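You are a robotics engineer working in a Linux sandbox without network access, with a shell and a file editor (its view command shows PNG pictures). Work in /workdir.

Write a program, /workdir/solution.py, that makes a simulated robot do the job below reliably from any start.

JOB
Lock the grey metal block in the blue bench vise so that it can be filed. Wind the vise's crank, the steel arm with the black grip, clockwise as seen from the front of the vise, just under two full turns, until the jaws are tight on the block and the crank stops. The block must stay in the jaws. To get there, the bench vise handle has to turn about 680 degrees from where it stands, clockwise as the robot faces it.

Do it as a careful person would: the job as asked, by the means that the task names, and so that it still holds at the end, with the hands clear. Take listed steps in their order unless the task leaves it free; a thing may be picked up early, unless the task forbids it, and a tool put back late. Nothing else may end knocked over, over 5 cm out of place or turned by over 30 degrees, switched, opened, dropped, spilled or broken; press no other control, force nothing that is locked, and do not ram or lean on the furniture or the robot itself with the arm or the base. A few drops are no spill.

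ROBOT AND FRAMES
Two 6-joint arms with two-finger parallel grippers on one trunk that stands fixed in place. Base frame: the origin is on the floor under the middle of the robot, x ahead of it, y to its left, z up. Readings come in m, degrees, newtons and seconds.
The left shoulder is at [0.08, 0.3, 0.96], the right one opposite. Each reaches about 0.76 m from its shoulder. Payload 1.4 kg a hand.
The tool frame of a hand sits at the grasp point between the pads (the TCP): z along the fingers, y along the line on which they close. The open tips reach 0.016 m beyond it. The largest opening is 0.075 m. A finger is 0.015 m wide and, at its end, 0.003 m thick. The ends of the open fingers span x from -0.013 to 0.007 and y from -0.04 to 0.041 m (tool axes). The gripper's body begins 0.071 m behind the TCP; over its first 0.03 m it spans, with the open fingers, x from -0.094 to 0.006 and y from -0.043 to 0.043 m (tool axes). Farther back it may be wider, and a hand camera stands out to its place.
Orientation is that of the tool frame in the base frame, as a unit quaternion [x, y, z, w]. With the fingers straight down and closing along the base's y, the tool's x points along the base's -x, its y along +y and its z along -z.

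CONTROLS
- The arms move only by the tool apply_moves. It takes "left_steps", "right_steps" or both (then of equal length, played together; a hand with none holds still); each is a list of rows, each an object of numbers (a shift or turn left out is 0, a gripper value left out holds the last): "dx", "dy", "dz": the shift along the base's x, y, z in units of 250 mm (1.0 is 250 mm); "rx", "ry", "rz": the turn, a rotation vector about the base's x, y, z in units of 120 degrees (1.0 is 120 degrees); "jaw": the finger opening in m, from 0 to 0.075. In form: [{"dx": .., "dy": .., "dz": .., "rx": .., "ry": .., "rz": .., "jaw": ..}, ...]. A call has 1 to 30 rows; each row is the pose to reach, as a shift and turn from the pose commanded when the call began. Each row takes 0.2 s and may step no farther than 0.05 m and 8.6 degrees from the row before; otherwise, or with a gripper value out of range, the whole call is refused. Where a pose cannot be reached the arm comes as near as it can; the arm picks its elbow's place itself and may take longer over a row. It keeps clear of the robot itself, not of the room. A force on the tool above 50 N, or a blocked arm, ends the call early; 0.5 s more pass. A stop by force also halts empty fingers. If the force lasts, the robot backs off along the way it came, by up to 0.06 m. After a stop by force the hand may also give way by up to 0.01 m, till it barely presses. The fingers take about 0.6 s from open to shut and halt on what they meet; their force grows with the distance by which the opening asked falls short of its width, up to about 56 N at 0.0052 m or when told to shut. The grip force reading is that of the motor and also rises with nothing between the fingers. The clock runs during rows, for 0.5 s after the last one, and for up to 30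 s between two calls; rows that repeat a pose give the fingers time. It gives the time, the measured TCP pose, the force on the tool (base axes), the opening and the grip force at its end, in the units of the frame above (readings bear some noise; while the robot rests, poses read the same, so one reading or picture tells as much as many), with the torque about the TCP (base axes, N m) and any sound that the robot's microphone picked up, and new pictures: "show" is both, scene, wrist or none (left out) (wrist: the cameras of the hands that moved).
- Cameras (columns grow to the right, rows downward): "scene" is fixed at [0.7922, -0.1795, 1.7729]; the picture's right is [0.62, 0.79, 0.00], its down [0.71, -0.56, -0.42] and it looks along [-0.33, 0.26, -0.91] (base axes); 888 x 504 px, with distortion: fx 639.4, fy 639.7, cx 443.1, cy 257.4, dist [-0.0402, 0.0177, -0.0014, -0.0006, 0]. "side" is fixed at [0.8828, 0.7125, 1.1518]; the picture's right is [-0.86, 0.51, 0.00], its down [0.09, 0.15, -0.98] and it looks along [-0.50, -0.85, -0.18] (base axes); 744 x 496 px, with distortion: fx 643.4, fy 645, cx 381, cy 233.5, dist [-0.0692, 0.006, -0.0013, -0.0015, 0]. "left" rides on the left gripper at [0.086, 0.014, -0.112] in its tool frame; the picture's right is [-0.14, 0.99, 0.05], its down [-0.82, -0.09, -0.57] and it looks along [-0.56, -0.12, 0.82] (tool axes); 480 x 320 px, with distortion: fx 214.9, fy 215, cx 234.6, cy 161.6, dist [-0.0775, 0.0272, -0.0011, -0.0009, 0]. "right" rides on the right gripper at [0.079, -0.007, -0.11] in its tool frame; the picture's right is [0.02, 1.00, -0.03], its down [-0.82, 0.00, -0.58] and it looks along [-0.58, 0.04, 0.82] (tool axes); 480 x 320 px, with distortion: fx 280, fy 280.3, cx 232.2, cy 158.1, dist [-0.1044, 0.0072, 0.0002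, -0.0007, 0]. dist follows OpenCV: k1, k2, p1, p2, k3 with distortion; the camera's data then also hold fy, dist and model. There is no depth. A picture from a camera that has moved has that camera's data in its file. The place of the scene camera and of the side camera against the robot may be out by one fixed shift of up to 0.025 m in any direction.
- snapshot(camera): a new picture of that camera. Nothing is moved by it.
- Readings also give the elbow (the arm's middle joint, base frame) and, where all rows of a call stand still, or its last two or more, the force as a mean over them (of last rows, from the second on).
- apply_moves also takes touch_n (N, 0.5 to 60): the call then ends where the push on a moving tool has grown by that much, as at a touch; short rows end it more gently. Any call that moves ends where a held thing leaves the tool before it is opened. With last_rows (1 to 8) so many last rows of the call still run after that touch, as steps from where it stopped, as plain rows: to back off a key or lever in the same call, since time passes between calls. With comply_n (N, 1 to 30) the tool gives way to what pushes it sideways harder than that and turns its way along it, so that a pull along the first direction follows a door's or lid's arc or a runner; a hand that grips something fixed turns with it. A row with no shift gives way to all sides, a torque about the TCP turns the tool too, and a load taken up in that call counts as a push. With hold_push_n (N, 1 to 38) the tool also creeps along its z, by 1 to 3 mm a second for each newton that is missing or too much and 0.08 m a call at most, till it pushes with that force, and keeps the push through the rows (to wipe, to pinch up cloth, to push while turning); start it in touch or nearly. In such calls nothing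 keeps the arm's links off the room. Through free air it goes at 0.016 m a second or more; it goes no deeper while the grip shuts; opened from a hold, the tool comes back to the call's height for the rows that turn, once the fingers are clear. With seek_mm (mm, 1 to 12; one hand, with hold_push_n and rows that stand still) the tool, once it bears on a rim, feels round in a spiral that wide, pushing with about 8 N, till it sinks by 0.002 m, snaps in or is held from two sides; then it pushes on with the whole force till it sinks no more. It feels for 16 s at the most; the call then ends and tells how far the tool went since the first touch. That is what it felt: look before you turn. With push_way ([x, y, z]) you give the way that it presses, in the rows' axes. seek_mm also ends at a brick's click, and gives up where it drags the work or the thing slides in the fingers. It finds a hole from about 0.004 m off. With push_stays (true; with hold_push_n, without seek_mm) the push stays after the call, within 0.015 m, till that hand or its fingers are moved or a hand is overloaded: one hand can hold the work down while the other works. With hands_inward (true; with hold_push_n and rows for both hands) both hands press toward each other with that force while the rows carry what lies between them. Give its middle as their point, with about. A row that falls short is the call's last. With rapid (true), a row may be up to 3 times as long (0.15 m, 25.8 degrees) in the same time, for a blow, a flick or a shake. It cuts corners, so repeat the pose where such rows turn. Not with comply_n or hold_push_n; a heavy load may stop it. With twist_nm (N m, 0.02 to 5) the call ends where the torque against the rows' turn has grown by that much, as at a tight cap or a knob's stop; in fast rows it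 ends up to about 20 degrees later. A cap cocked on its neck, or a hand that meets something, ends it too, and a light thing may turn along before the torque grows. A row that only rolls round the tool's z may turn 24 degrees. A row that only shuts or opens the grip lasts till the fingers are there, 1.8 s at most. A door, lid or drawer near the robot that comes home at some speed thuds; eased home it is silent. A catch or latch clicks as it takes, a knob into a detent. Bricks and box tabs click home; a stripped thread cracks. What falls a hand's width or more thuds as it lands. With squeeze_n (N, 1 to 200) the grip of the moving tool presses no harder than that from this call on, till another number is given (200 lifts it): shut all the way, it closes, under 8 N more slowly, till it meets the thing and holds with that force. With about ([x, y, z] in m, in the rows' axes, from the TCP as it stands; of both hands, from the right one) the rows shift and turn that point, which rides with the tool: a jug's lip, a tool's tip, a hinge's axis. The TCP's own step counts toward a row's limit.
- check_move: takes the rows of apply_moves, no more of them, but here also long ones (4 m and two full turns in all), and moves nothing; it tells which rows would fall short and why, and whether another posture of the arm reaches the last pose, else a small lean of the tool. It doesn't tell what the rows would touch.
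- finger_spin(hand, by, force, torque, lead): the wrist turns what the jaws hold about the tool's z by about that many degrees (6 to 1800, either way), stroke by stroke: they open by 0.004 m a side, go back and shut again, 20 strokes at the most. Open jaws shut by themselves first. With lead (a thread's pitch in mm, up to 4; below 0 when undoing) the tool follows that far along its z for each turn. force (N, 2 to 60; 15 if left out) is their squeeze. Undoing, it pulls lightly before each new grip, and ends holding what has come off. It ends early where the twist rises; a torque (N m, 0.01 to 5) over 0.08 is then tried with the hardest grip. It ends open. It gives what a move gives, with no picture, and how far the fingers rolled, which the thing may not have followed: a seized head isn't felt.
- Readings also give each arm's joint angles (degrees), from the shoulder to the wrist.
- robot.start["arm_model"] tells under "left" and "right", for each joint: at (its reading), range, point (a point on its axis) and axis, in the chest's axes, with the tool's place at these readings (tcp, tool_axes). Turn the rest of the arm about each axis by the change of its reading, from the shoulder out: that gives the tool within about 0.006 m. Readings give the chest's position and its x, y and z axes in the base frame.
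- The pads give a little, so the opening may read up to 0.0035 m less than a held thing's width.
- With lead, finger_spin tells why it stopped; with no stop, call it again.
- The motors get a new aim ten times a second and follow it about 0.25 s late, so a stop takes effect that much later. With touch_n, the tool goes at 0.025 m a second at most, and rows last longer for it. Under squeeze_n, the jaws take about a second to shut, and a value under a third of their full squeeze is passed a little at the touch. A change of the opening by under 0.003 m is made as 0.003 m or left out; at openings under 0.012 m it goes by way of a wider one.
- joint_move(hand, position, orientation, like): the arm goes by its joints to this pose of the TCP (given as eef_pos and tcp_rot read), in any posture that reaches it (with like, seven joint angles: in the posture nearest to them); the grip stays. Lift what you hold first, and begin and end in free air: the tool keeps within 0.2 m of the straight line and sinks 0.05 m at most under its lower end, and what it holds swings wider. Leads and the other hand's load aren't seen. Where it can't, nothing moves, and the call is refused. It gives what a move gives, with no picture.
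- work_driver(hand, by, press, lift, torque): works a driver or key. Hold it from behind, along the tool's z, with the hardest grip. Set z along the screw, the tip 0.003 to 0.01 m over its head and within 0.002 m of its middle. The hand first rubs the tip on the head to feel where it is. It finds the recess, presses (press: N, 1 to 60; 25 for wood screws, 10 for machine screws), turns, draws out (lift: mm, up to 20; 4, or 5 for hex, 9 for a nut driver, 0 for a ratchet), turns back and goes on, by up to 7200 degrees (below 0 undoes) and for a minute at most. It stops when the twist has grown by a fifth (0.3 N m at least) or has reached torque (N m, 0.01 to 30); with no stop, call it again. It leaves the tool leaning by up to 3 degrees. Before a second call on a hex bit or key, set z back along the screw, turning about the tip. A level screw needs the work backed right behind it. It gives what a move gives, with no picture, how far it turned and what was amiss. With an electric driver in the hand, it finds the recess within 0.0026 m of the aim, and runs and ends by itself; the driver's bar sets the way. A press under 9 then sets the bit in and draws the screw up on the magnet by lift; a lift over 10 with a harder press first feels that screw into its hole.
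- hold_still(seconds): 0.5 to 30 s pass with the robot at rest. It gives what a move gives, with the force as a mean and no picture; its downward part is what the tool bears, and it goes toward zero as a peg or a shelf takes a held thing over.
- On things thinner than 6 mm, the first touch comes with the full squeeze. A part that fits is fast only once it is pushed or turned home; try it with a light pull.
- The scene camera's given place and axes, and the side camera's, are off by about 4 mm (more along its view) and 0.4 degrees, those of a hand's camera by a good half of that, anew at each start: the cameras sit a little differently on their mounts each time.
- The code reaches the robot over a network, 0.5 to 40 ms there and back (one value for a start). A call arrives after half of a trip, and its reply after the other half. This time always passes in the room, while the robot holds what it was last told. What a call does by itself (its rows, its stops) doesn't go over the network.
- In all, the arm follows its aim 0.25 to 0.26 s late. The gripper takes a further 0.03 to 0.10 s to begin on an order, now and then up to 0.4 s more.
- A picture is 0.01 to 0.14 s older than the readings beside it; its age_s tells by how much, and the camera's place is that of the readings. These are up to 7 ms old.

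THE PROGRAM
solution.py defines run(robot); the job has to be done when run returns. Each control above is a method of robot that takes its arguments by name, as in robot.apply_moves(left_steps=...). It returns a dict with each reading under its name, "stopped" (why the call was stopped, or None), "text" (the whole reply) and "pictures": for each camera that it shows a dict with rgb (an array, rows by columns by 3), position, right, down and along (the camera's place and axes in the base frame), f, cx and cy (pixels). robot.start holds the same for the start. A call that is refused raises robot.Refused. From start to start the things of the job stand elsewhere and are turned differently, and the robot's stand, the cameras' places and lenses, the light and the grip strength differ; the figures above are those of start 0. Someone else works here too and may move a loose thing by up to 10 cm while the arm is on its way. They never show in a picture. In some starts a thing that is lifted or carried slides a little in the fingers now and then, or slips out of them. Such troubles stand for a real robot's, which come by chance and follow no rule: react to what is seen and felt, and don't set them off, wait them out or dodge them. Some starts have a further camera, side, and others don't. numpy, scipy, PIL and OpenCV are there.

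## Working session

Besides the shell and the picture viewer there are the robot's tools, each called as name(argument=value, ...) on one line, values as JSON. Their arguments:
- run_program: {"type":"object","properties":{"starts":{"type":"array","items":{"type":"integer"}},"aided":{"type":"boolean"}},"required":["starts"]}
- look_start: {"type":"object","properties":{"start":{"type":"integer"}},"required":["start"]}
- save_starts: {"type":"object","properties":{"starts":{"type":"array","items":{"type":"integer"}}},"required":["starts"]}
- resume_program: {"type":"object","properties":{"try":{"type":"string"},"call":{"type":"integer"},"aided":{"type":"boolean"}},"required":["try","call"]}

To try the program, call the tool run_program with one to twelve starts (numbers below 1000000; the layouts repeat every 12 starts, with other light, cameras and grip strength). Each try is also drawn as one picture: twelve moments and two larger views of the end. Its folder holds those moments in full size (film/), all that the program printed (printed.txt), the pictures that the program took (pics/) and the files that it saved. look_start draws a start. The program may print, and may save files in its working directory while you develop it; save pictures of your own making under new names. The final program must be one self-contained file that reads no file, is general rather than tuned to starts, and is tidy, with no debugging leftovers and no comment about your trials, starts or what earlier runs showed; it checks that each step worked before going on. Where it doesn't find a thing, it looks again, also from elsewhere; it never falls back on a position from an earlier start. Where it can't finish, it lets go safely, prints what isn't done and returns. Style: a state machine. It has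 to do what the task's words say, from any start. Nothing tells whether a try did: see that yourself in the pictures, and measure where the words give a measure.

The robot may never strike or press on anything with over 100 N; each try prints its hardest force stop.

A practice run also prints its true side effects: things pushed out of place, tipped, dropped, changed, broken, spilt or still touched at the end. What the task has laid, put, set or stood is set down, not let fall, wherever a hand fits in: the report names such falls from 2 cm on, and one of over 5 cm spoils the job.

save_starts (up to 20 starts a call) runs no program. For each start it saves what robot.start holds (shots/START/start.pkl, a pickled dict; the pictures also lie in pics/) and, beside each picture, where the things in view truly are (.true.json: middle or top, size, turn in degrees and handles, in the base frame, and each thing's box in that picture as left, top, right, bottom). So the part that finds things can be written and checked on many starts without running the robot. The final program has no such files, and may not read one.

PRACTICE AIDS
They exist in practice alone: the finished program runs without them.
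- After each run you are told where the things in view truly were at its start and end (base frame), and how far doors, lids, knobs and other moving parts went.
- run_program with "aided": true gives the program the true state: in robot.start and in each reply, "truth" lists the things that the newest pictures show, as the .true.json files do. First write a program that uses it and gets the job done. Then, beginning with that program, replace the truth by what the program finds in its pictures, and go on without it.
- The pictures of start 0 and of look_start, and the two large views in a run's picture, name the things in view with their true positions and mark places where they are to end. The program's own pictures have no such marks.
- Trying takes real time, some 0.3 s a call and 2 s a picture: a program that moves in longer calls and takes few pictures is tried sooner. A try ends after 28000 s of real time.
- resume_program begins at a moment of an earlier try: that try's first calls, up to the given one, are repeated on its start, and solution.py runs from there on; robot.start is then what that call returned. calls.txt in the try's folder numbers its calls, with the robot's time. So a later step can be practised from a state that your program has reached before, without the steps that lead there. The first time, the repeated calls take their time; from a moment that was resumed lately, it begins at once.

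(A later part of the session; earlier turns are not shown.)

View /workdir/m.png

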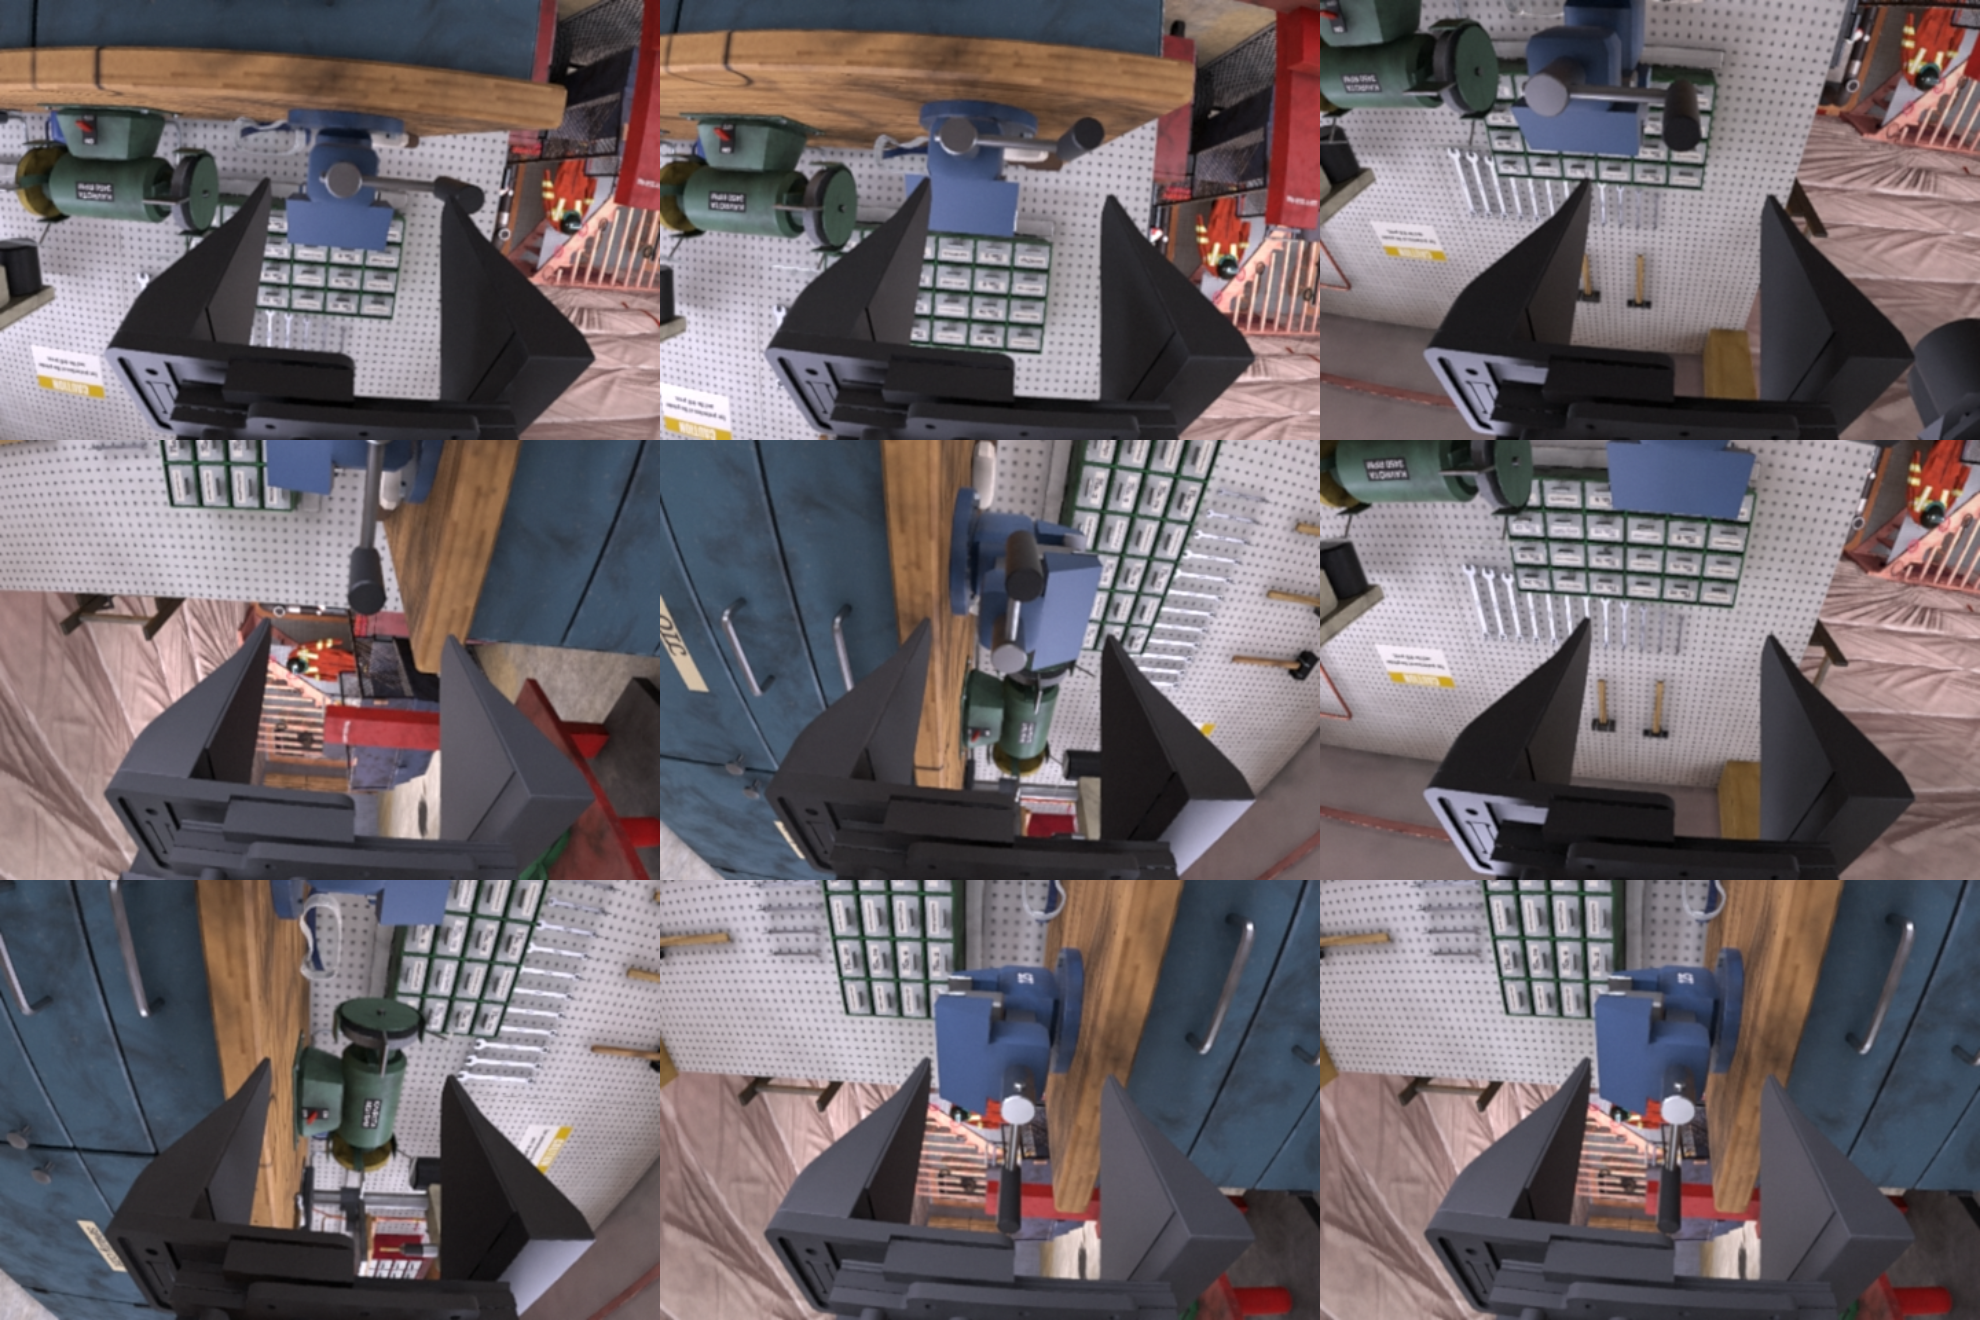

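View /workdir/runs/002_start2/film.png

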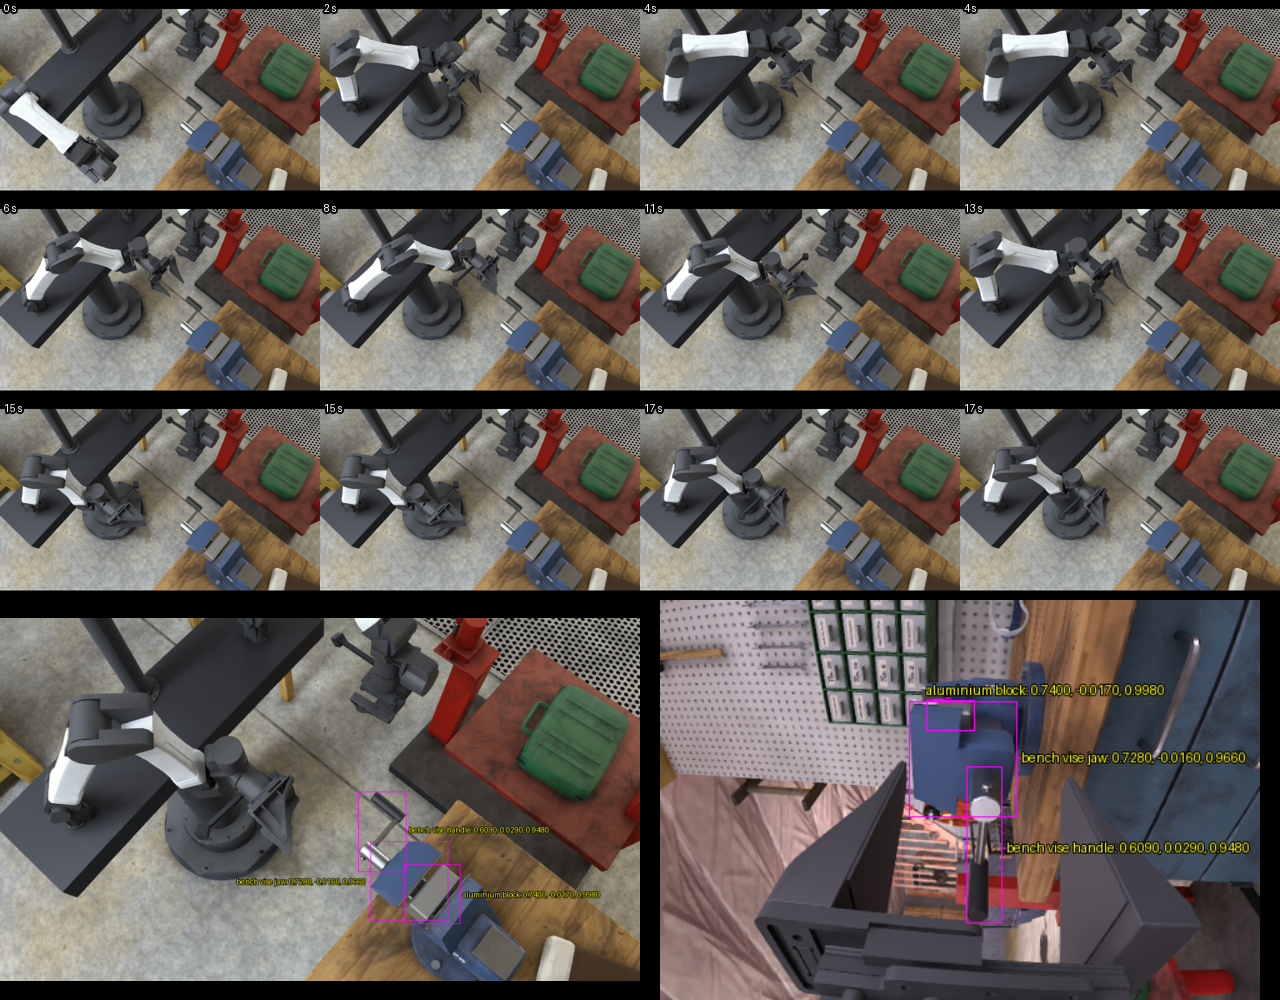

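```bash
cd /workdir; mkdir -p dev; cat > dev/geo.py <<'E'
import numpy as np, cv2, pickle, json, glob
from scipy.spatial import ConvexHull
from scipy.spatial.transform import Rotation as Rot
def load(s):
    d=pickle.load(open(f'/workdir/shots/{s}/start.pkl','rb'))
    th={}
    for f in glob.glob(f'/workdir/shots/{s}/pics/*.true.json'):
        for t in json.load(open(f))['things']: th[t['name']]=t
    return d,truth_pose(list(th.values()))
def truth_pose(L):
    th={t['name']:t for t in L}
    h=th['bench vise handle'];P=np.array(h['pivot'])
    y=[np.arctan2(h['axis'][1],np.sqrt(1-h['axis'][1]**2))]
    if 'aluminium block' in th:y.append(np.radians(th['aluminium block']['yaw']+90))
    return P,np.mean(y),h['now']+180
def proj(pic,X):
    R=np.array([pic['right'],pic['down'],pic['along']])
    c=(X-np.array(pic['position']))@R.T
    x=c[...,0]/c[...,2];y=c[...,1]/c[...,2];k1,k2,p1,p2,k3=pic['dist']
    r=x*x+y*y;g=1+r*(k1+r*(k2+r*k3))
    return np.stack([pic['f']*(x*g+2*p1*x*y+p2*(r+2*x*x))+pic['cx'],pic['fy']*(y*g+p1*(r+2*y*y)+2*p2*x*y)+pic['cy']],-1)
class Solid:
    def __init__(s,A,B):
        A=np.array(A,float);B=np.array(B,float);n=len(A);c=(A.mean(0)+B.mean(0))/2
        A2=np.roll(A,-1,0);B2=np.roll(B,-1,0)
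        N=np.vstack([np.cross(A2-A,B-A),np.cross(A[1]-A[0],A[2]-A[1]),np.cross(B[1]-B[0],B[2]-B[1])])
        Q=np.vstack([A,A[0],B[0]])
        N/=np.linalg.norm(N,axis=1)[:,None];N*=np.sign(((Q-c)*N).sum(1))[:,None]
        s.N=N;s.d=(N*Q).sum(1);i=np.arange(n)
        s.e0=np.vstack([A,A,B]);s.e1=np.vstack([B,A2,B2])
        s.f0=np.r_[i,i,i];s.f1=np.r_[(i-1)%n,i*0+n,i*0+n+1]
        s.sharp=(N[s.f0]*N[s.f1]).sum(1)<0.6
    def shown(s,eye):
        fr=s.N@eye>s.d;a=fr[s.f0];b=fr[s.f1]
        return (a!=b)|(a&b&s.sharp)
    def hides(s,eye,X):
        a=X@s.N.T-s.d+4e-4;b=eye@s.N.T-s.d+4e-4
        t=a/(a-b+1e-15)
        lo=np.where(a>b,t,0).max(1).clip(0);hi=np.where(a<b,t,1).min(1).clip(None,1)
        return lo<hi
def prismY(prof,w): return Solid([(x,-w,z) for x,z in prof],[(x,w,z) for x,z in prof])
def box(x0,x1,w,z0,z1): return prismY([(x0,z0),(x1,z0),(x1,z1),(x0,z1)],w)
def cyl(a,b,r,n=24):
    a=np.array(a,float);b=np.array(b,float);d=(b-a)/np.linalg.norm(b-a)
    u=np.cross(d,[.3,.5,.8]);u/=np.linalg.norm(u);v=np.cross(d,u);t=np.arange(n)*2*np.pi/n
    c=r*(np.outer(np.cos(t),u)+np.outer(np.sin(t),v));return Solid(a+c,b+c)
P0=dict(g0=-101,g1=-31,gr=10.5,bx=-36,br=5,be=-20,h0=-46,hr=14,jx0=6,jx1=63,jt=38,jz0=28,jz1=85,jw=62.5,px=68,pz0=55,pz1=86,pw=62.5,lx0=4,lw=35,lz=-25,
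        rp=119.5,rx0=124.5,rt=150,rx1=180,rz0=28,base_x=180,base_r=85,base_z1=-70,base_z0=-88,bw=45,bx1=290,bz1=25,ax0=210,ax1=280,aw=35,az=33)
def build(p,ang=0):
    q={k:v/1000 for k,v in p.items()};globals().update(q)
    c,s=np.cos(np.radians(ang)),np.sin(np.radians(ang));adv=ang/360*.006
    S={}
    S['grip']=cyl((g0,.09*c,.09*s),(g1,.09*c,.09*s),gr)
    S['bar']=cyl((bx,be*c,be*s),(bx,.09*c,.09*s),br)
    S['hub']=cyl((h0,0,0),(lx0+.002,0,0),hr)
    S['jaw']=prismY([(jx0,jz0),(jx1,jz0),(jx1,jz1),(jt,jz1)],jw)
    S['plate']=box(jx1,px,pw,pz0,pz1)
    S['low']=box(lx0,jx1,lw,lz,jz0+.001)
    S['block']=box(.0745-adv,.1145-adv,.045,.02,.08)
    S['rplate']=box(rp-adv,rx0-adv,pw,pz0,pz1)
    S['rjaw']=prismY([(rx0-adv,rz0),(rx1-adv,rz0),(rt-adv,jz1),(rx0-adv,jz1)],jw)
    S['base']=cyl((base_x-adv,0,base_z0),(base_x-adv,0,base_z1),base_r,48)
    S['body']=box(rx0-adv,bx1-adv,bw,base_z1-.001,bz1)
    S['anvil']=box(ax0-adv,ax1-adv,aw,bz1-.001,az)
    return S
def samples(S,eye,step=.003):
    out=[]
    for k,s in S.items():
        idx=[];ts=[]
        for e in np.nonzero(s.shown(eye))[0]:
            n=max(1,int(round(np.linalg.norm(s.e1[e]-s.e0[e])/step)))
            idx+=[e]*n;ts+=list((np.arange(n)+.5)/n)
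        idx=np.array(idx);ts=np.array(ts)
        X=s.e0[idx]+(s.e1[idx]-s.e0[idx])*ts[:,None]
        vis=np.ones(len(X),bool)
        for k2,o in S.items():
            if k2!=k: vis&=~o.hides(eye,X)
        out.append((k,idx[vis],ts[vis]))
    return out
def pts(S,sm):
    X=np.vstack([S[k].e0[i]+(S[k].e1[i]-S[k].e0[i])*t[:,None] for k,i,t in sm])
    T=np.vstack([(S[k].e1[i]-S[k].e0[i]) for k,i,t in sm]);T/=np.linalg.norm(T,axis=1)[:,None]
    return X,T
def world(x,X): return Rot.from_rotvec(x[3:6]).apply(X)+x[:3]
def eye_of(pic,x): return Rot.from_rotvec(x[3:6]).inv().apply(np.array(pic['position'])-x[:3])
def overlay(pic,x,S,size=(660,528),z=None):
    X,T=pts(S,samples(S,eye_of(pic,x)));uv=proj(pic,world(x,X))
    ok=(uv[:,0]>0)&(uv[:,1]>0)&(uv[:,0]<pic['rgb'].shape[1])&(uv[:,1]<pic['rgb'].shape[0]);uv=uv[ok]
    c=(uv.min(0)+uv.max(0))/2;z=z or (np.array(size)/(np.ptp(uv,axis=0)+20)).min()
    M=np.array([[z,0,size[0]/2-z*c[0]],[0,z,size[1]/2-z*c[1]]])
    im=cv2.warpAffine((255*(pic['rgb'][...,::-1]/255)**.7).astype(np.uint8),M,size,flags=cv2.INTER_CUBIC)
    for p in uv*z+M[:,2]: cv2.circle(im,(int(round(p[0])),int(round(p[1]))),1,(0,255,0),-1)
    return im
def montage(ims,n,name='/workdir/m.png'):
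    ims=list(ims)
    while len(ims)%n: ims.append(ims[0]*0)
    cv2.imwrite(name,np.vstack([np.hstack(ims[i:i+n]) for i in range(0,len(ims),n)]))
def tensor(pic,sig):
    im=np.sqrt(pic['rgb'].astype(np.float32)+4)
    im=cv2.GaussianBlur(im,(0,0),sig)
    gx=cv2.Sobel(im,cv2.CV_32F,1,0)/8*sig;gy=cv2.Sobel(im,cv2.CV_32F,0,1)/8*sig
    return np.dstack([(gx*gx).sum(2),(gx*gy).sum(2),(gy*gy).sum(2)])
def samp(img,uv):
    sh=uv.shape[:-1];u=uv.reshape(-1,uv.shape[-2],2).astype(np.float32)
    return cv2.remap(img,u,None,cv2.INTER_LINEAR).reshape(*sh,-1)
def strength(J,uv,n):
    j=samp(J,uv);a=j[...,0]*n[...,0]**2+2*j[...,1]*n[...,0]*n[...,1]+j[...,2]*n[...,1]**2
    return a,j[...,0]+j[...,2]-a
def normals(pic,x,X,T):
    uv=proj(pic,world(x,X));d=proj(pic,world(x,X+T*1e-3))-uv;d/=np.linalg.norm(d,axis=1)[:,None]+1e-9
    return uv,d[:,::-1]*[1,-1]
E
cat > dev/a1.py <<'E'
from geo import *
S=build(P0);res={}
ims=[]
for s in range(20):
    d,(P,yaw,_)=load(s)
    for c in('scene','side'):
        pic=d['pictures'][c];x=np.r_[P,0,0,yaw]
        sm=[m for m in samples(S,eye_of(pic,x)) if m[0] in('grip','bar','hub','jaw','plate','block','rplate')]
        X,T=pts(S,sm);uv,n=normals(pic,x,X,T);J=tensor(pic,1.5)
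        g=np.stack(np.meshgrid(np.arange(-30,31),np.arange(-30,31)),-1).reshape(-1,1,2)
        a,b=strength(J,uv+g,n);sc=((a-b)/(a+b+.1)).mean(1);o=g[sc.argmax(),0]
        z=(P-pic['position'])@pic['along'];x[:3]+=(o[0]*pic['right']+o[1]*pic['down'])*z/pic['f']
        res[s,c]=x;print(s,c,o,sc.max().round(2),((x[:3]-P)*1000).round())
        if (s,c) in[(4,'scene'),(9,'scene'),(1,'scene'),(6,'scene'),(5,'scene'),(2,'scene'),(2,'side'),(4,'side'),(12,'side')]: ims.append(overlay(pic,x,S))
montage(ims,3);pickle.dump(res,open('poses.pkl','wb'))
E
cd dev; python3 a1.py
```

```text
0 scene [-8 -8] 0.45 [-14.  -2.   4.]
0 side [ 9 -1] 0.55 [-9.  5.  1.]
1 scene [-6 -2] 0.48 [6. 6. 1.]
1 side [4 9] 0.64 [  1.   6. -11.]
2 scene [ 7 13] 0.51 [17. -7. -6.]
2 side [-12   3] 0.56 [14. -3. -4.]
3 scene [4 7] 0.48 [-15.  -2.  -3.]
3 side [6 0] 0.51 [-7.  5.  0.]
4 scene [  5 -14] 0.51 [-17.   7.   5.]
4 side [ 9 -1] 0.56 [-11.   4.   1.]
5 scene [-10   0] 0.51 [ 10. -10.   0.]
5 side [-16   3] 0.62 [ 12. -16.  -4.]
6 scene [ 5 15] 0.41 [-11. -17.  -5.]
6 side [ 0 -1] 0.43 [-0. -0.  1.]
7 scene [5 2] 0.5 [ 1.  7. -1.]
7 side [1 9] 0.55 [ -0.   4. -11.]
8 scene [3 2] 0.44 [ 2.  6. -1.]
8 side [5 6] 0.63 [-2.  6. -7.]
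9 scene [-3  6] 0.47 [-5. -7. -2.]
9 side [-3  0] 0.61 [ 3. -3.  0.]
10 scene [-13   1] 0.44 [  3. -17.  -0.]
10 side [-13   4] 0.63 [ 12. -12.  -5.]
11 scene [ -8 -10] 0.5 [-23.  -0.   8.]
11 side [14  0] 0.64 [-10.  14.   0.]
12 scene [ 6 -6] 0.43 [ -1. -13.   2.]
12 side [0 7] 0.48 [ 0. -3. -9.]
13 scene [-4  6] 0.48 [ 1. 11. -2.]
13 side [4 5] 0.64 [-1.  8. -9.]
14 scene [11 -8] 0.46 [-15.   5.   4.]
14 side [12  3] 0.58 [-15.   3.  -4.]
15 scene [ -1 -16] 0.45 [-18.   7.   8.]
15 side [9 4] 0.55 [-12.  13.  -8.]
16 scene [6 6] 0.5 [ 8. 13. -3.]
16 side [-7  9] 0.6 [  8.  -3. -11.]
17 scene [-13 -17] 0.46 [-15. -23.   9.]
17 side [-2 -3] 0.63 [ 0. -3.  3.]
18 scene [-17  -2] 0.41 [-17. -15.   1.]
18 side [-5 -2] 0.61 [ 3. -5.  2.]
19 scene [-4 -4] 0.44 [-1.  7.  1.]
19 side [-3  4] 0.64 [ 3. -2. -5.]
```

View /workdir/m.png

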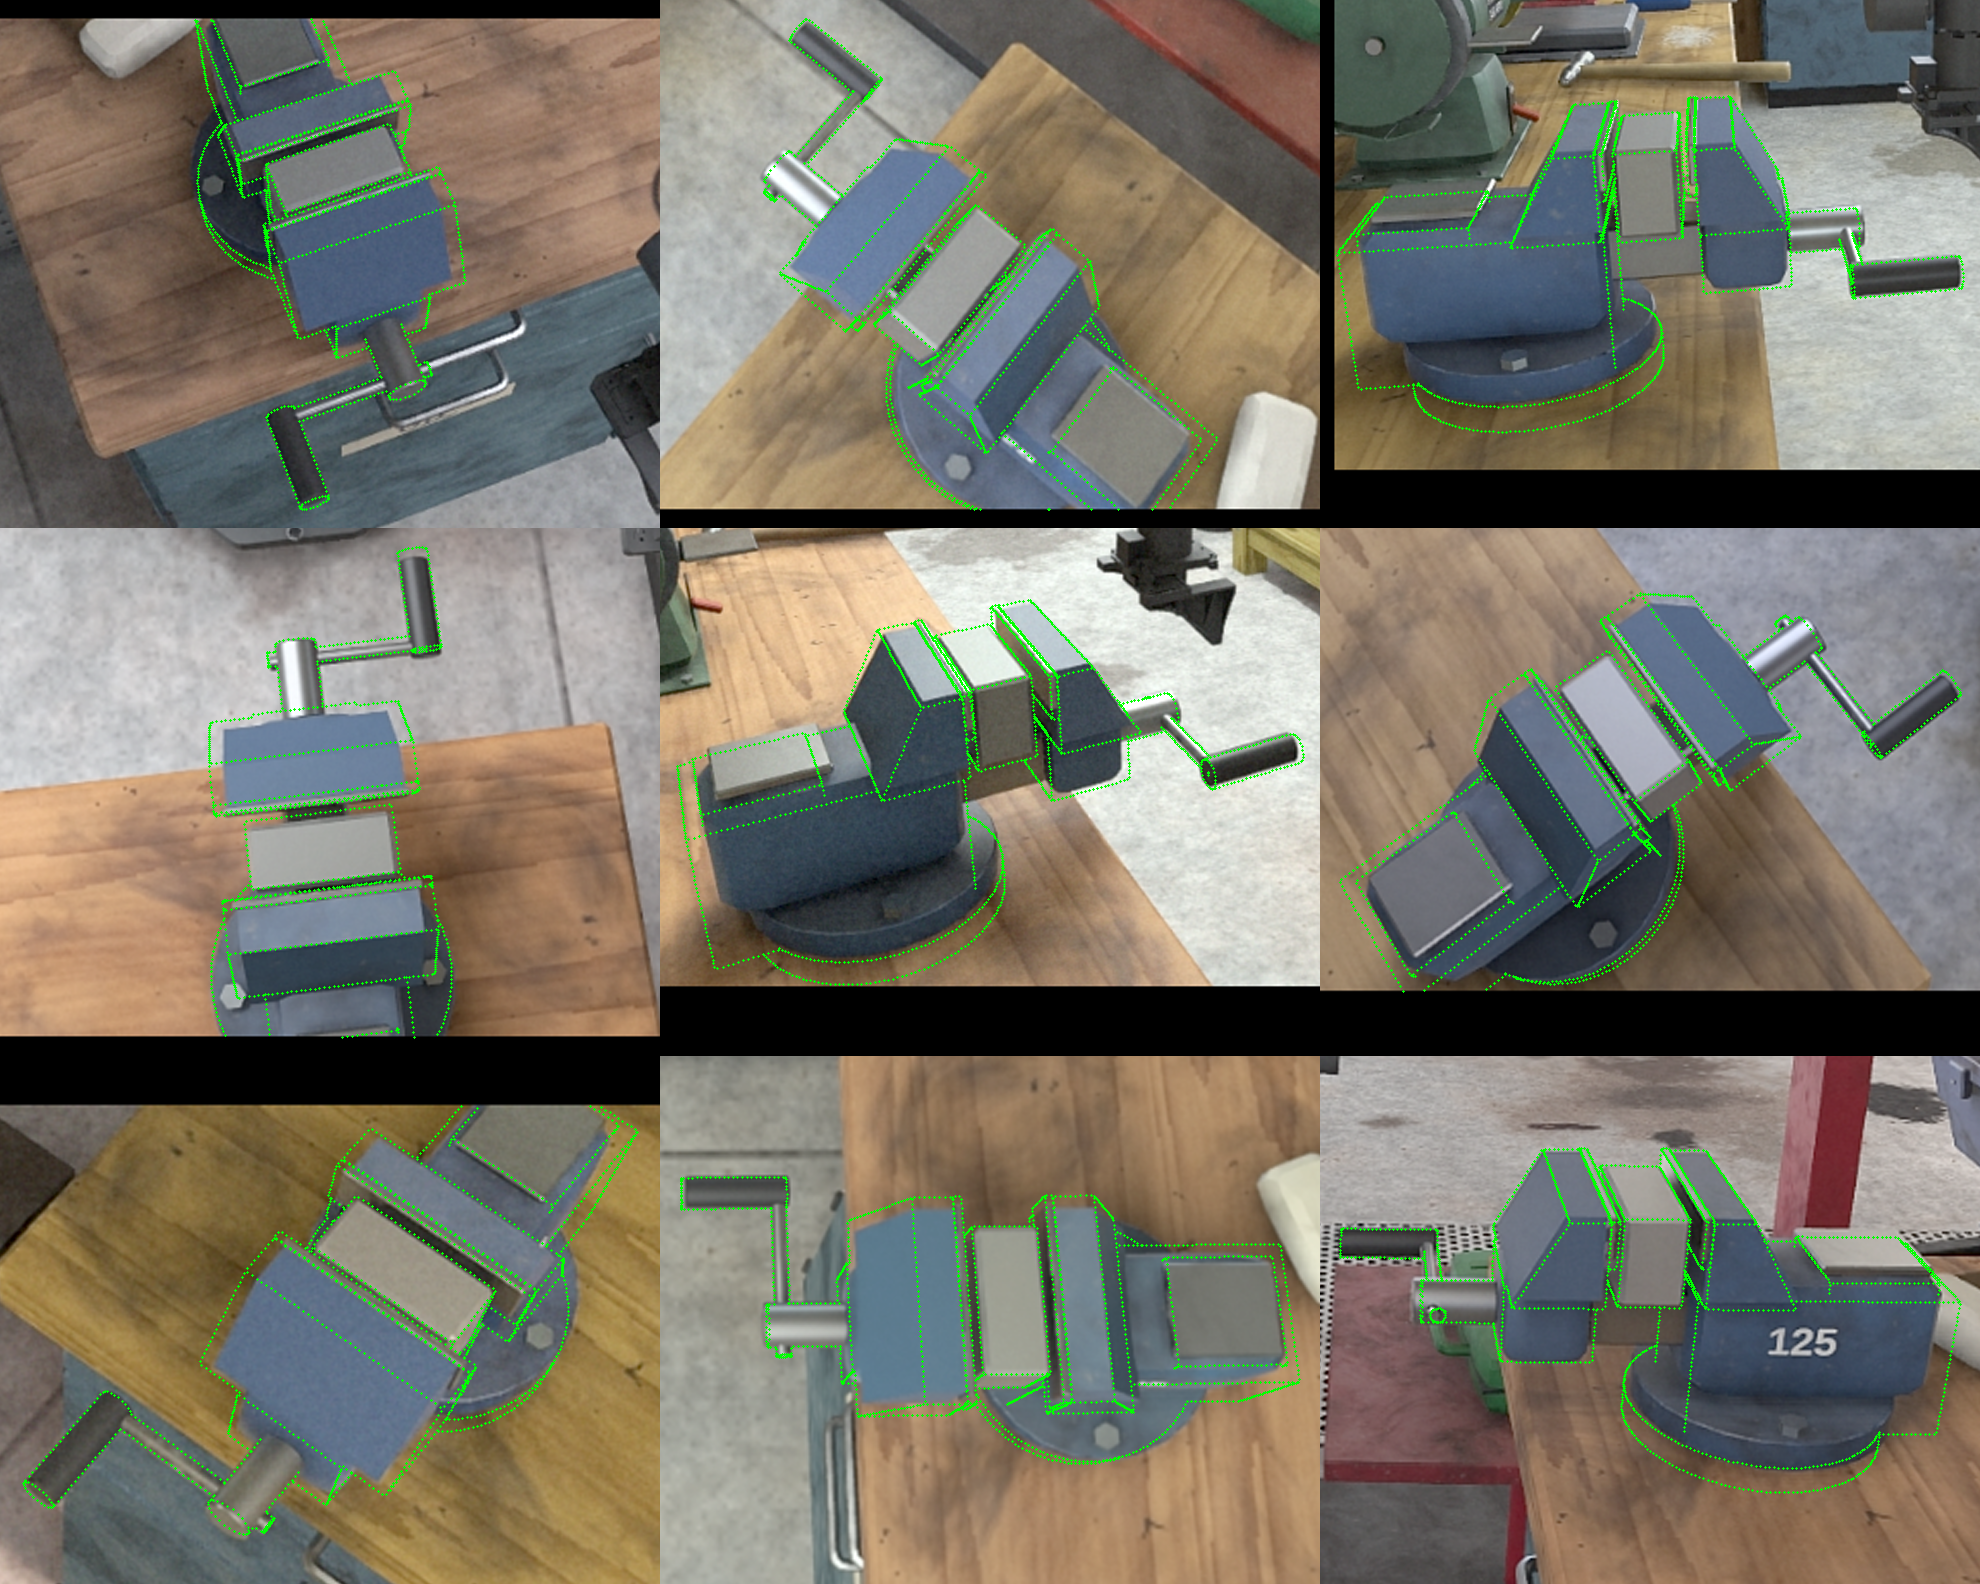

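```bash
cd /workdir/dev; cat > geo2.py <<'E'
from geo import *
import geo, itertools
class Solid:
    def __init__(s,V):
        h=ConvexHull(V);s.V=V;s.N=h.equations[:,:3];s.d=-h.equations[:,3]
        f,k=np.nonzero(h.neighbors>np.arange(len(h.neighbors))[:,None])
        s.f0=f;s.f1=h.neighbors[f,k];s.i0=h.simplices[f,(k+1)%3];s.i1=h.simplices[f,(k+2)%3]
        s.e0=V[s.i0];s.e1=V[s.i1];s.sharp=(s.N[s.f0]*s.N[s.f1]).sum(1)<0.6
    shown=geo.Solid.shown;hides=geo.Solid.hides
def prismY(prof,w): return np.array([(x,y,z) for x,z in prof for y in(-w,w)])
def box(x0,x1,w,z0,z1,r=0):
    V=prismY([(x0+r,z0+r),(x1-r,z0+r),(x1-r,z1-r),(x0+r,z1-r)],w-r)
    if not r: return V
    D=np.array([d for d in itertools.product(range(4),repeat=3) if sum(d)==3],float);D/=np.linalg.norm(D,axis=1)[:,None]
    return (V[:,None]+np.sign(V-V.mean(0))[:,None]*D*r).reshape(-1,3)
def cyl(a,b,r,n=24):
    a=np.array(a,float);b=np.array(b,float);d=(b-a)/np.linalg.norm(b-a)
    u=np.cross(d,[.3,.5,.8]);u/=np.linalg.norm(u);v=np.cross(d,u);t=np.arange(n)*2*np.pi/n
    c=r*(np.outer(np.cos(t),u)+np.outer(np.sin(t),v));return np.vstack([a+c,b+c])
P0=dict(g0=-99,g1=-31,gr=10,bx=-36,br=4.5,be=-20,h0=-46,hr=14,jx0=10,jx1=63,jt=39,jz0=28,jz1=85,jw=56,px=68,pz0=55,pz1=86,pw=58,lx0=6,lw=33,lz=-25,lz1=35,lr=10,
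        rp=119.5,rx0=124.5,rt=150,rx1=180,rz0=28,base_x=180,base_r=83,base_z1=-55,base_z0=-70,bw=40,bx1=280,bz1=25,bz0=-55,brr=12,ax0=205,ax1=275,aw=30,az=33)
def verts(p,ang=0):
    q={k:v/1000 for k,v in p.items()};globals().update(q)
    c,s=np.cos(np.radians(ang)),np.sin(np.radians(ang));adv=ang/360*.006
    S={}
    S['grip']=cyl((g0,.09*c,.09*s),(g1,.09*c,.09*s),gr)
    S['bar']=cyl((bx,be*c,be*s),(bx,.09*c,.09*s),br)
    S['hub']=cyl((h0,0,0),(lx0+.002,0,0),hr)
    S['jaw']=prismY([(jx0,jz0),(jx1,jz0),(jx1,jz1),(jt,jz1)],jw)
    S['plate']=box(jx1,px,pw,pz0,pz1)
    S['low']=box(lx0,jx1,lw,lz,lz1,lr)
    a2=min(adv,.007)
    S['block']=box(.075-a2,.115-a2,.045,.02,.08)
    S['rplate']=box(rp-adv,rx0-adv,pw,pz0,pz1)
    S['rjaw']=prismY([(rx0-adv,rz0),(rx1-adv,rz0),(rt-adv,jz1),(rx0-adv,jz1)],jw)
    S['base']=cyl((base_x-adv,0,base_z0),(base_x-adv,0,base_z1),base_r,48)
    S['body']=box(rx0-adv,bx1-adv,bw,bz0,bz1,brr)
    S['anvil']=box(ax0-adv,ax1-adv,aw,bz1-.001,az)
    return S
def build(p,ang=0): return {k:Solid(v) for k,v in verts(p,ang).items()}
def search(J,uv,n,rng):
    o=np.arange(-rng,rng+.01,.25)
    a,b=strength(J,uv[:,None]+n[:,None]*o[:,None],n[:,None]);e=np.sqrt((a-2*b).clip(0))
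    pk=np.zeros_like(e,bool);pk[:,1:-1]=(e[:,1:-1]>=e[:,:-2])&(e[:,1:-1]>e[:,2:])
    v=e*pk*np.exp(-.5*(o/rng*1.5)**2);i=v.argmax(1);m=v.max(1)
    w=(np.abs(o-o[i][:,None])<=1)*e**4
    return (w*o).sum(1)/(w.sum(1)+1e-12),m**2/(m**2+.05)
E
cat > a2.py <<'E'
from geo2 import *
res=pickle.load(open('poses.pkl','rb'));views=[]
for (s,c),x in res.items():
    d,(P,yaw,_)=load(s);views.append([d['pictures'][c],x,np.r_[P,0,0,yaw],np.r_[[.012]*3,[.007]*3]])
log=pickle.load(open('../runs/002_start2/log.pkl','rb'));d,(P,yaw,_)=load(2)
S=build(P0)
for i in(0,1,2,3,4,7):
    pic=log[i]['pictures']['right'];x=np.r_[P,0,0,yaw]
    sm=samples(S,eye_of(pic,x));X,T=pts(S,sm);uv,n=normals(pic,x,X,T);J=tensor(pic,1.5)
    g=np.stack(np.meshgrid(np.arange(-30,31),np.arange(-30,31)),-1).reshape(-1,1,2)
    a,b=strength(J,uv+g,n);sc=((a-b)/(a+b+.1)).mean(1);o=g[sc.argmax(),0]
    z=(P-pic['position'])@pic['along'];x[:3]+=(o[0]*pic['right']+o[1]*pic['down'])*z/pic['f'];print(o,sc.max())
    views.append([pic,x,np.r_[P,0,0,yaw],np.r_[[.012]*3,[.06]*3]])
p=dict(P0);keys=list(p);Js=[tensor(v[0],.8) for v in views]
for it,rng in enumerate([5,5,5,4,4,4,4,3,3,3,3,3,2,2,2,2,2,2]):
    S=build(p);V0=verts(p);dV=[verts({**p,k:p[k]+.1}) for k in keys]
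    K=len(keys);H=np.zeros((K+6*len(views),)*2);g=np.zeros(len(H))
    H[:K,:K]=np.eye(K)
    for vi,(pic,x,x0,sg) in enumerate(views):
        sm=samples(S,eye_of(pic,x));X,T=pts(S,sm);uv,n=normals(pic,x,X,T);r,w=search(Js[vi],uv,n,rng)
        w=w/(1+(r/rng*2.5)**2)
        A=[((proj(pic,world(x,np.vstack([V[k][S[k].i0[i]]*(1-t[:,None])+V[k][S[k].i1[i]]*t[:,None] for k,i,t in sm])))-uv)*n).sum(1)/.1 for V in dV]
        A+=[((proj(pic,world(x+e*1e-5,X))-uv)*n).sum(1)/1e-5 for e in np.eye(6)]
        A=np.array(A).T;ix=np.r_[:K,K+6*vi:K+6*vi+6]
        H[np.ix_(ix,ix)]+=A.T@(A*w[:,None]);g[ix]+=A.T@(w*r)
        H[ix[K:],ix[K:]]+=3/sg**2;g[ix[K:]]+=3*(x0-x)/sg**2
    dx=np.linalg.solve(H,g)
    for i,k in enumerate(keys):p[k]+=dx[i]
    for vi,v in enumerate(views):v[1]=v[1]+dx[K+6*vi:K+6*vi+6]
print({k:round(float(v),1) for k,v in p.items()})
np.set_printoptions(suppress=True,precision=1)
for v in views:print((v[1]-v[2])*np.r_[[1000]*3,[57.3]*3])
S=build(p);pickle.dump(p,open('p.pkl','wb'))
montage([overlay(views[i][0],views[i][1],S) for i in(2,5,18,40,41,42,43,44,45)],3)
E
time python3 a2.py
```

```text
[ 1 -8] 0.42432711690501546
[-2 -8] 0.4377908866064209
[ 2 -6] 0.30110427888068836
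[0 2] 0.25686786644089393
[-4 -7] 0.3909213830685701
[5 2] 0.33431973287166367
{'g0': -100.7, 'g1': -31.5, 'gr': 10.6, 'bx': -35.3, 'br': 2.6, 'be': -20.6, 'h0': -50.5, 'hr': 14.6, 'jx0': 7.4, 'jx1': 65.9, 'jt': 36.6, 'jz0': 30.4, 'jz1': 85.8, 'jw': 55.4, 'px': 66.0, 'pz0': 58.9, 'pz1': 85.8, 'pw': 57.9, 'lx0': 4.1, 'lw': 37.6, 'lz': -28.9, 'lz1': 34.2, 'lr': 15.1, 'rp': 118.3, 'rx0': 118.3, 'rt': 148.5, 'rx1': 183.2, 'rz0': 30.3, 'base_x': 183.5, 'base_r': 84.7, 'base_z1': -49.4, 'base_z0': -69.9, 'bw': 40.9, 'bx1': 285.7, 'bz1': 30.8, 'bz0': -55.0, 'brr': 25.2, 'ax0': 204.9, 'ax1': 272.9, 'aw': 30.0, 'az': 42.6}
[-16.    0.8  -3.5   0.3   0.4  -0.5]
[-15.3 -11.   -3.2   0.    0.2  -0.1]
[12.1  5.  -9.6 -0.2 -0.1  0.5]
[ 3.   9.2 -8.   0.3  0.2 -0.2]
[ 16.9  -3.9 -18.    0.   -0.1   0.1]
[13.7 -8.1 -4.5 -0.  -0.5  0.3]
[-12.   -0.5 -10.7  -0.3   0.   -0.3]
[-8.9 -5.1 -4.3  0.   0.  -0.2]
[-14.7   8.2  -8.9   0.2  -0.2  -0.2]
[-13.4  -8.1  -4.9  -0.    0.2  -0. ]
[  9.6 -10.4  -8.   -0.2  -0.2  -0.2]
[  8.9 -15.   -3.5  -0.1   0.3  -0.5]
[ -8.3 -15.7 -10.8   0.    0.3   0.1]
[ -1.6 -22.2  -3.7   0.1   0.1   0.4]
[ 1.2  7.7 -8.9 -0.2  0.  -0.6]
[ 0.4  3.7 -9.   0.2  0.   0.1]
[  1.7   3.  -10.8   0.   -0.1   0.1]
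[ 0.8  9.4 -5.8 -0.   0.2 -0.2]
[-3.  -6.4 -6.1  0.2  0.  -0.2]
[-1.9 -9.9 -2.7 -0.  -0.  -0.4]
[  2.6 -17.9 -13.9  -0.1   0.3   0.2]
[  3.3 -22.9  -8.2  -0.1   0.1  -0.2]
[-26.7   5.4 -13.9  -0.    0.5   0.2]
[-17.1   5.6  -7.9   0.4   0.3   0. ]
[ -1.7 -10.    4.8  -0.1  -0.1  -0.2]
[ -1.6 -11.6  -5.   -0.1   0.2   0. ]
[ 3.7 10.3 -6.6  0.1  0.2 -0.2]
[ -5.6   6.2 -10.7   0.2   0.3  -0.2]
[-14.6   3.1  -6.6  -0.1   0.2  -0.2]
[-11.2  -7.7  -9.1   0.3  -0.2   0.1]
[-20.9   8.1 -10.    0.2   0.2  -0.3]
[-17.4   3.6  -7.1  -0.1   0.2  -0.3]
[ 9.6 12.8 -5.6  0.  -0.2  0.1]
[11.6  8.1 -5.9  0.   0.2 -0.5]
[-17.6 -24.1  -9.   -0.1   0.4  -0.1]
[-14.2 -16.1  -8.6   0.3   0.1  -0.6]
[-15.7 -14.   -5.6   0.2   0.1   0.4]
[-10.7 -21.2  -9.9   0.1   0.2  -0.1]
[ 1.1  8.5 -7.2  0.1  0.5  0.2]
[ 6.   4.2 -2.8 -0.1  0.3 -0.4]
[  9.1  -1.1 -11.7  -0.3   1.9   0.6]
[  7.5  -4.1 -10.6  -0.3   2.3   0.5]
[ 9.8  2.  -4.6 -0.3 -0.1  0.8]
[ 6.5  1.7  1.1 -1.8  1.1  1.2]
[12.   4.5 -5.4 -0.6  0.9  0.9]
[ 9.3  5.1 -7.8 -1.2  1.1  0.7]
real	0m23.004s
user	0m42.510s
sys	0m0.406s
```

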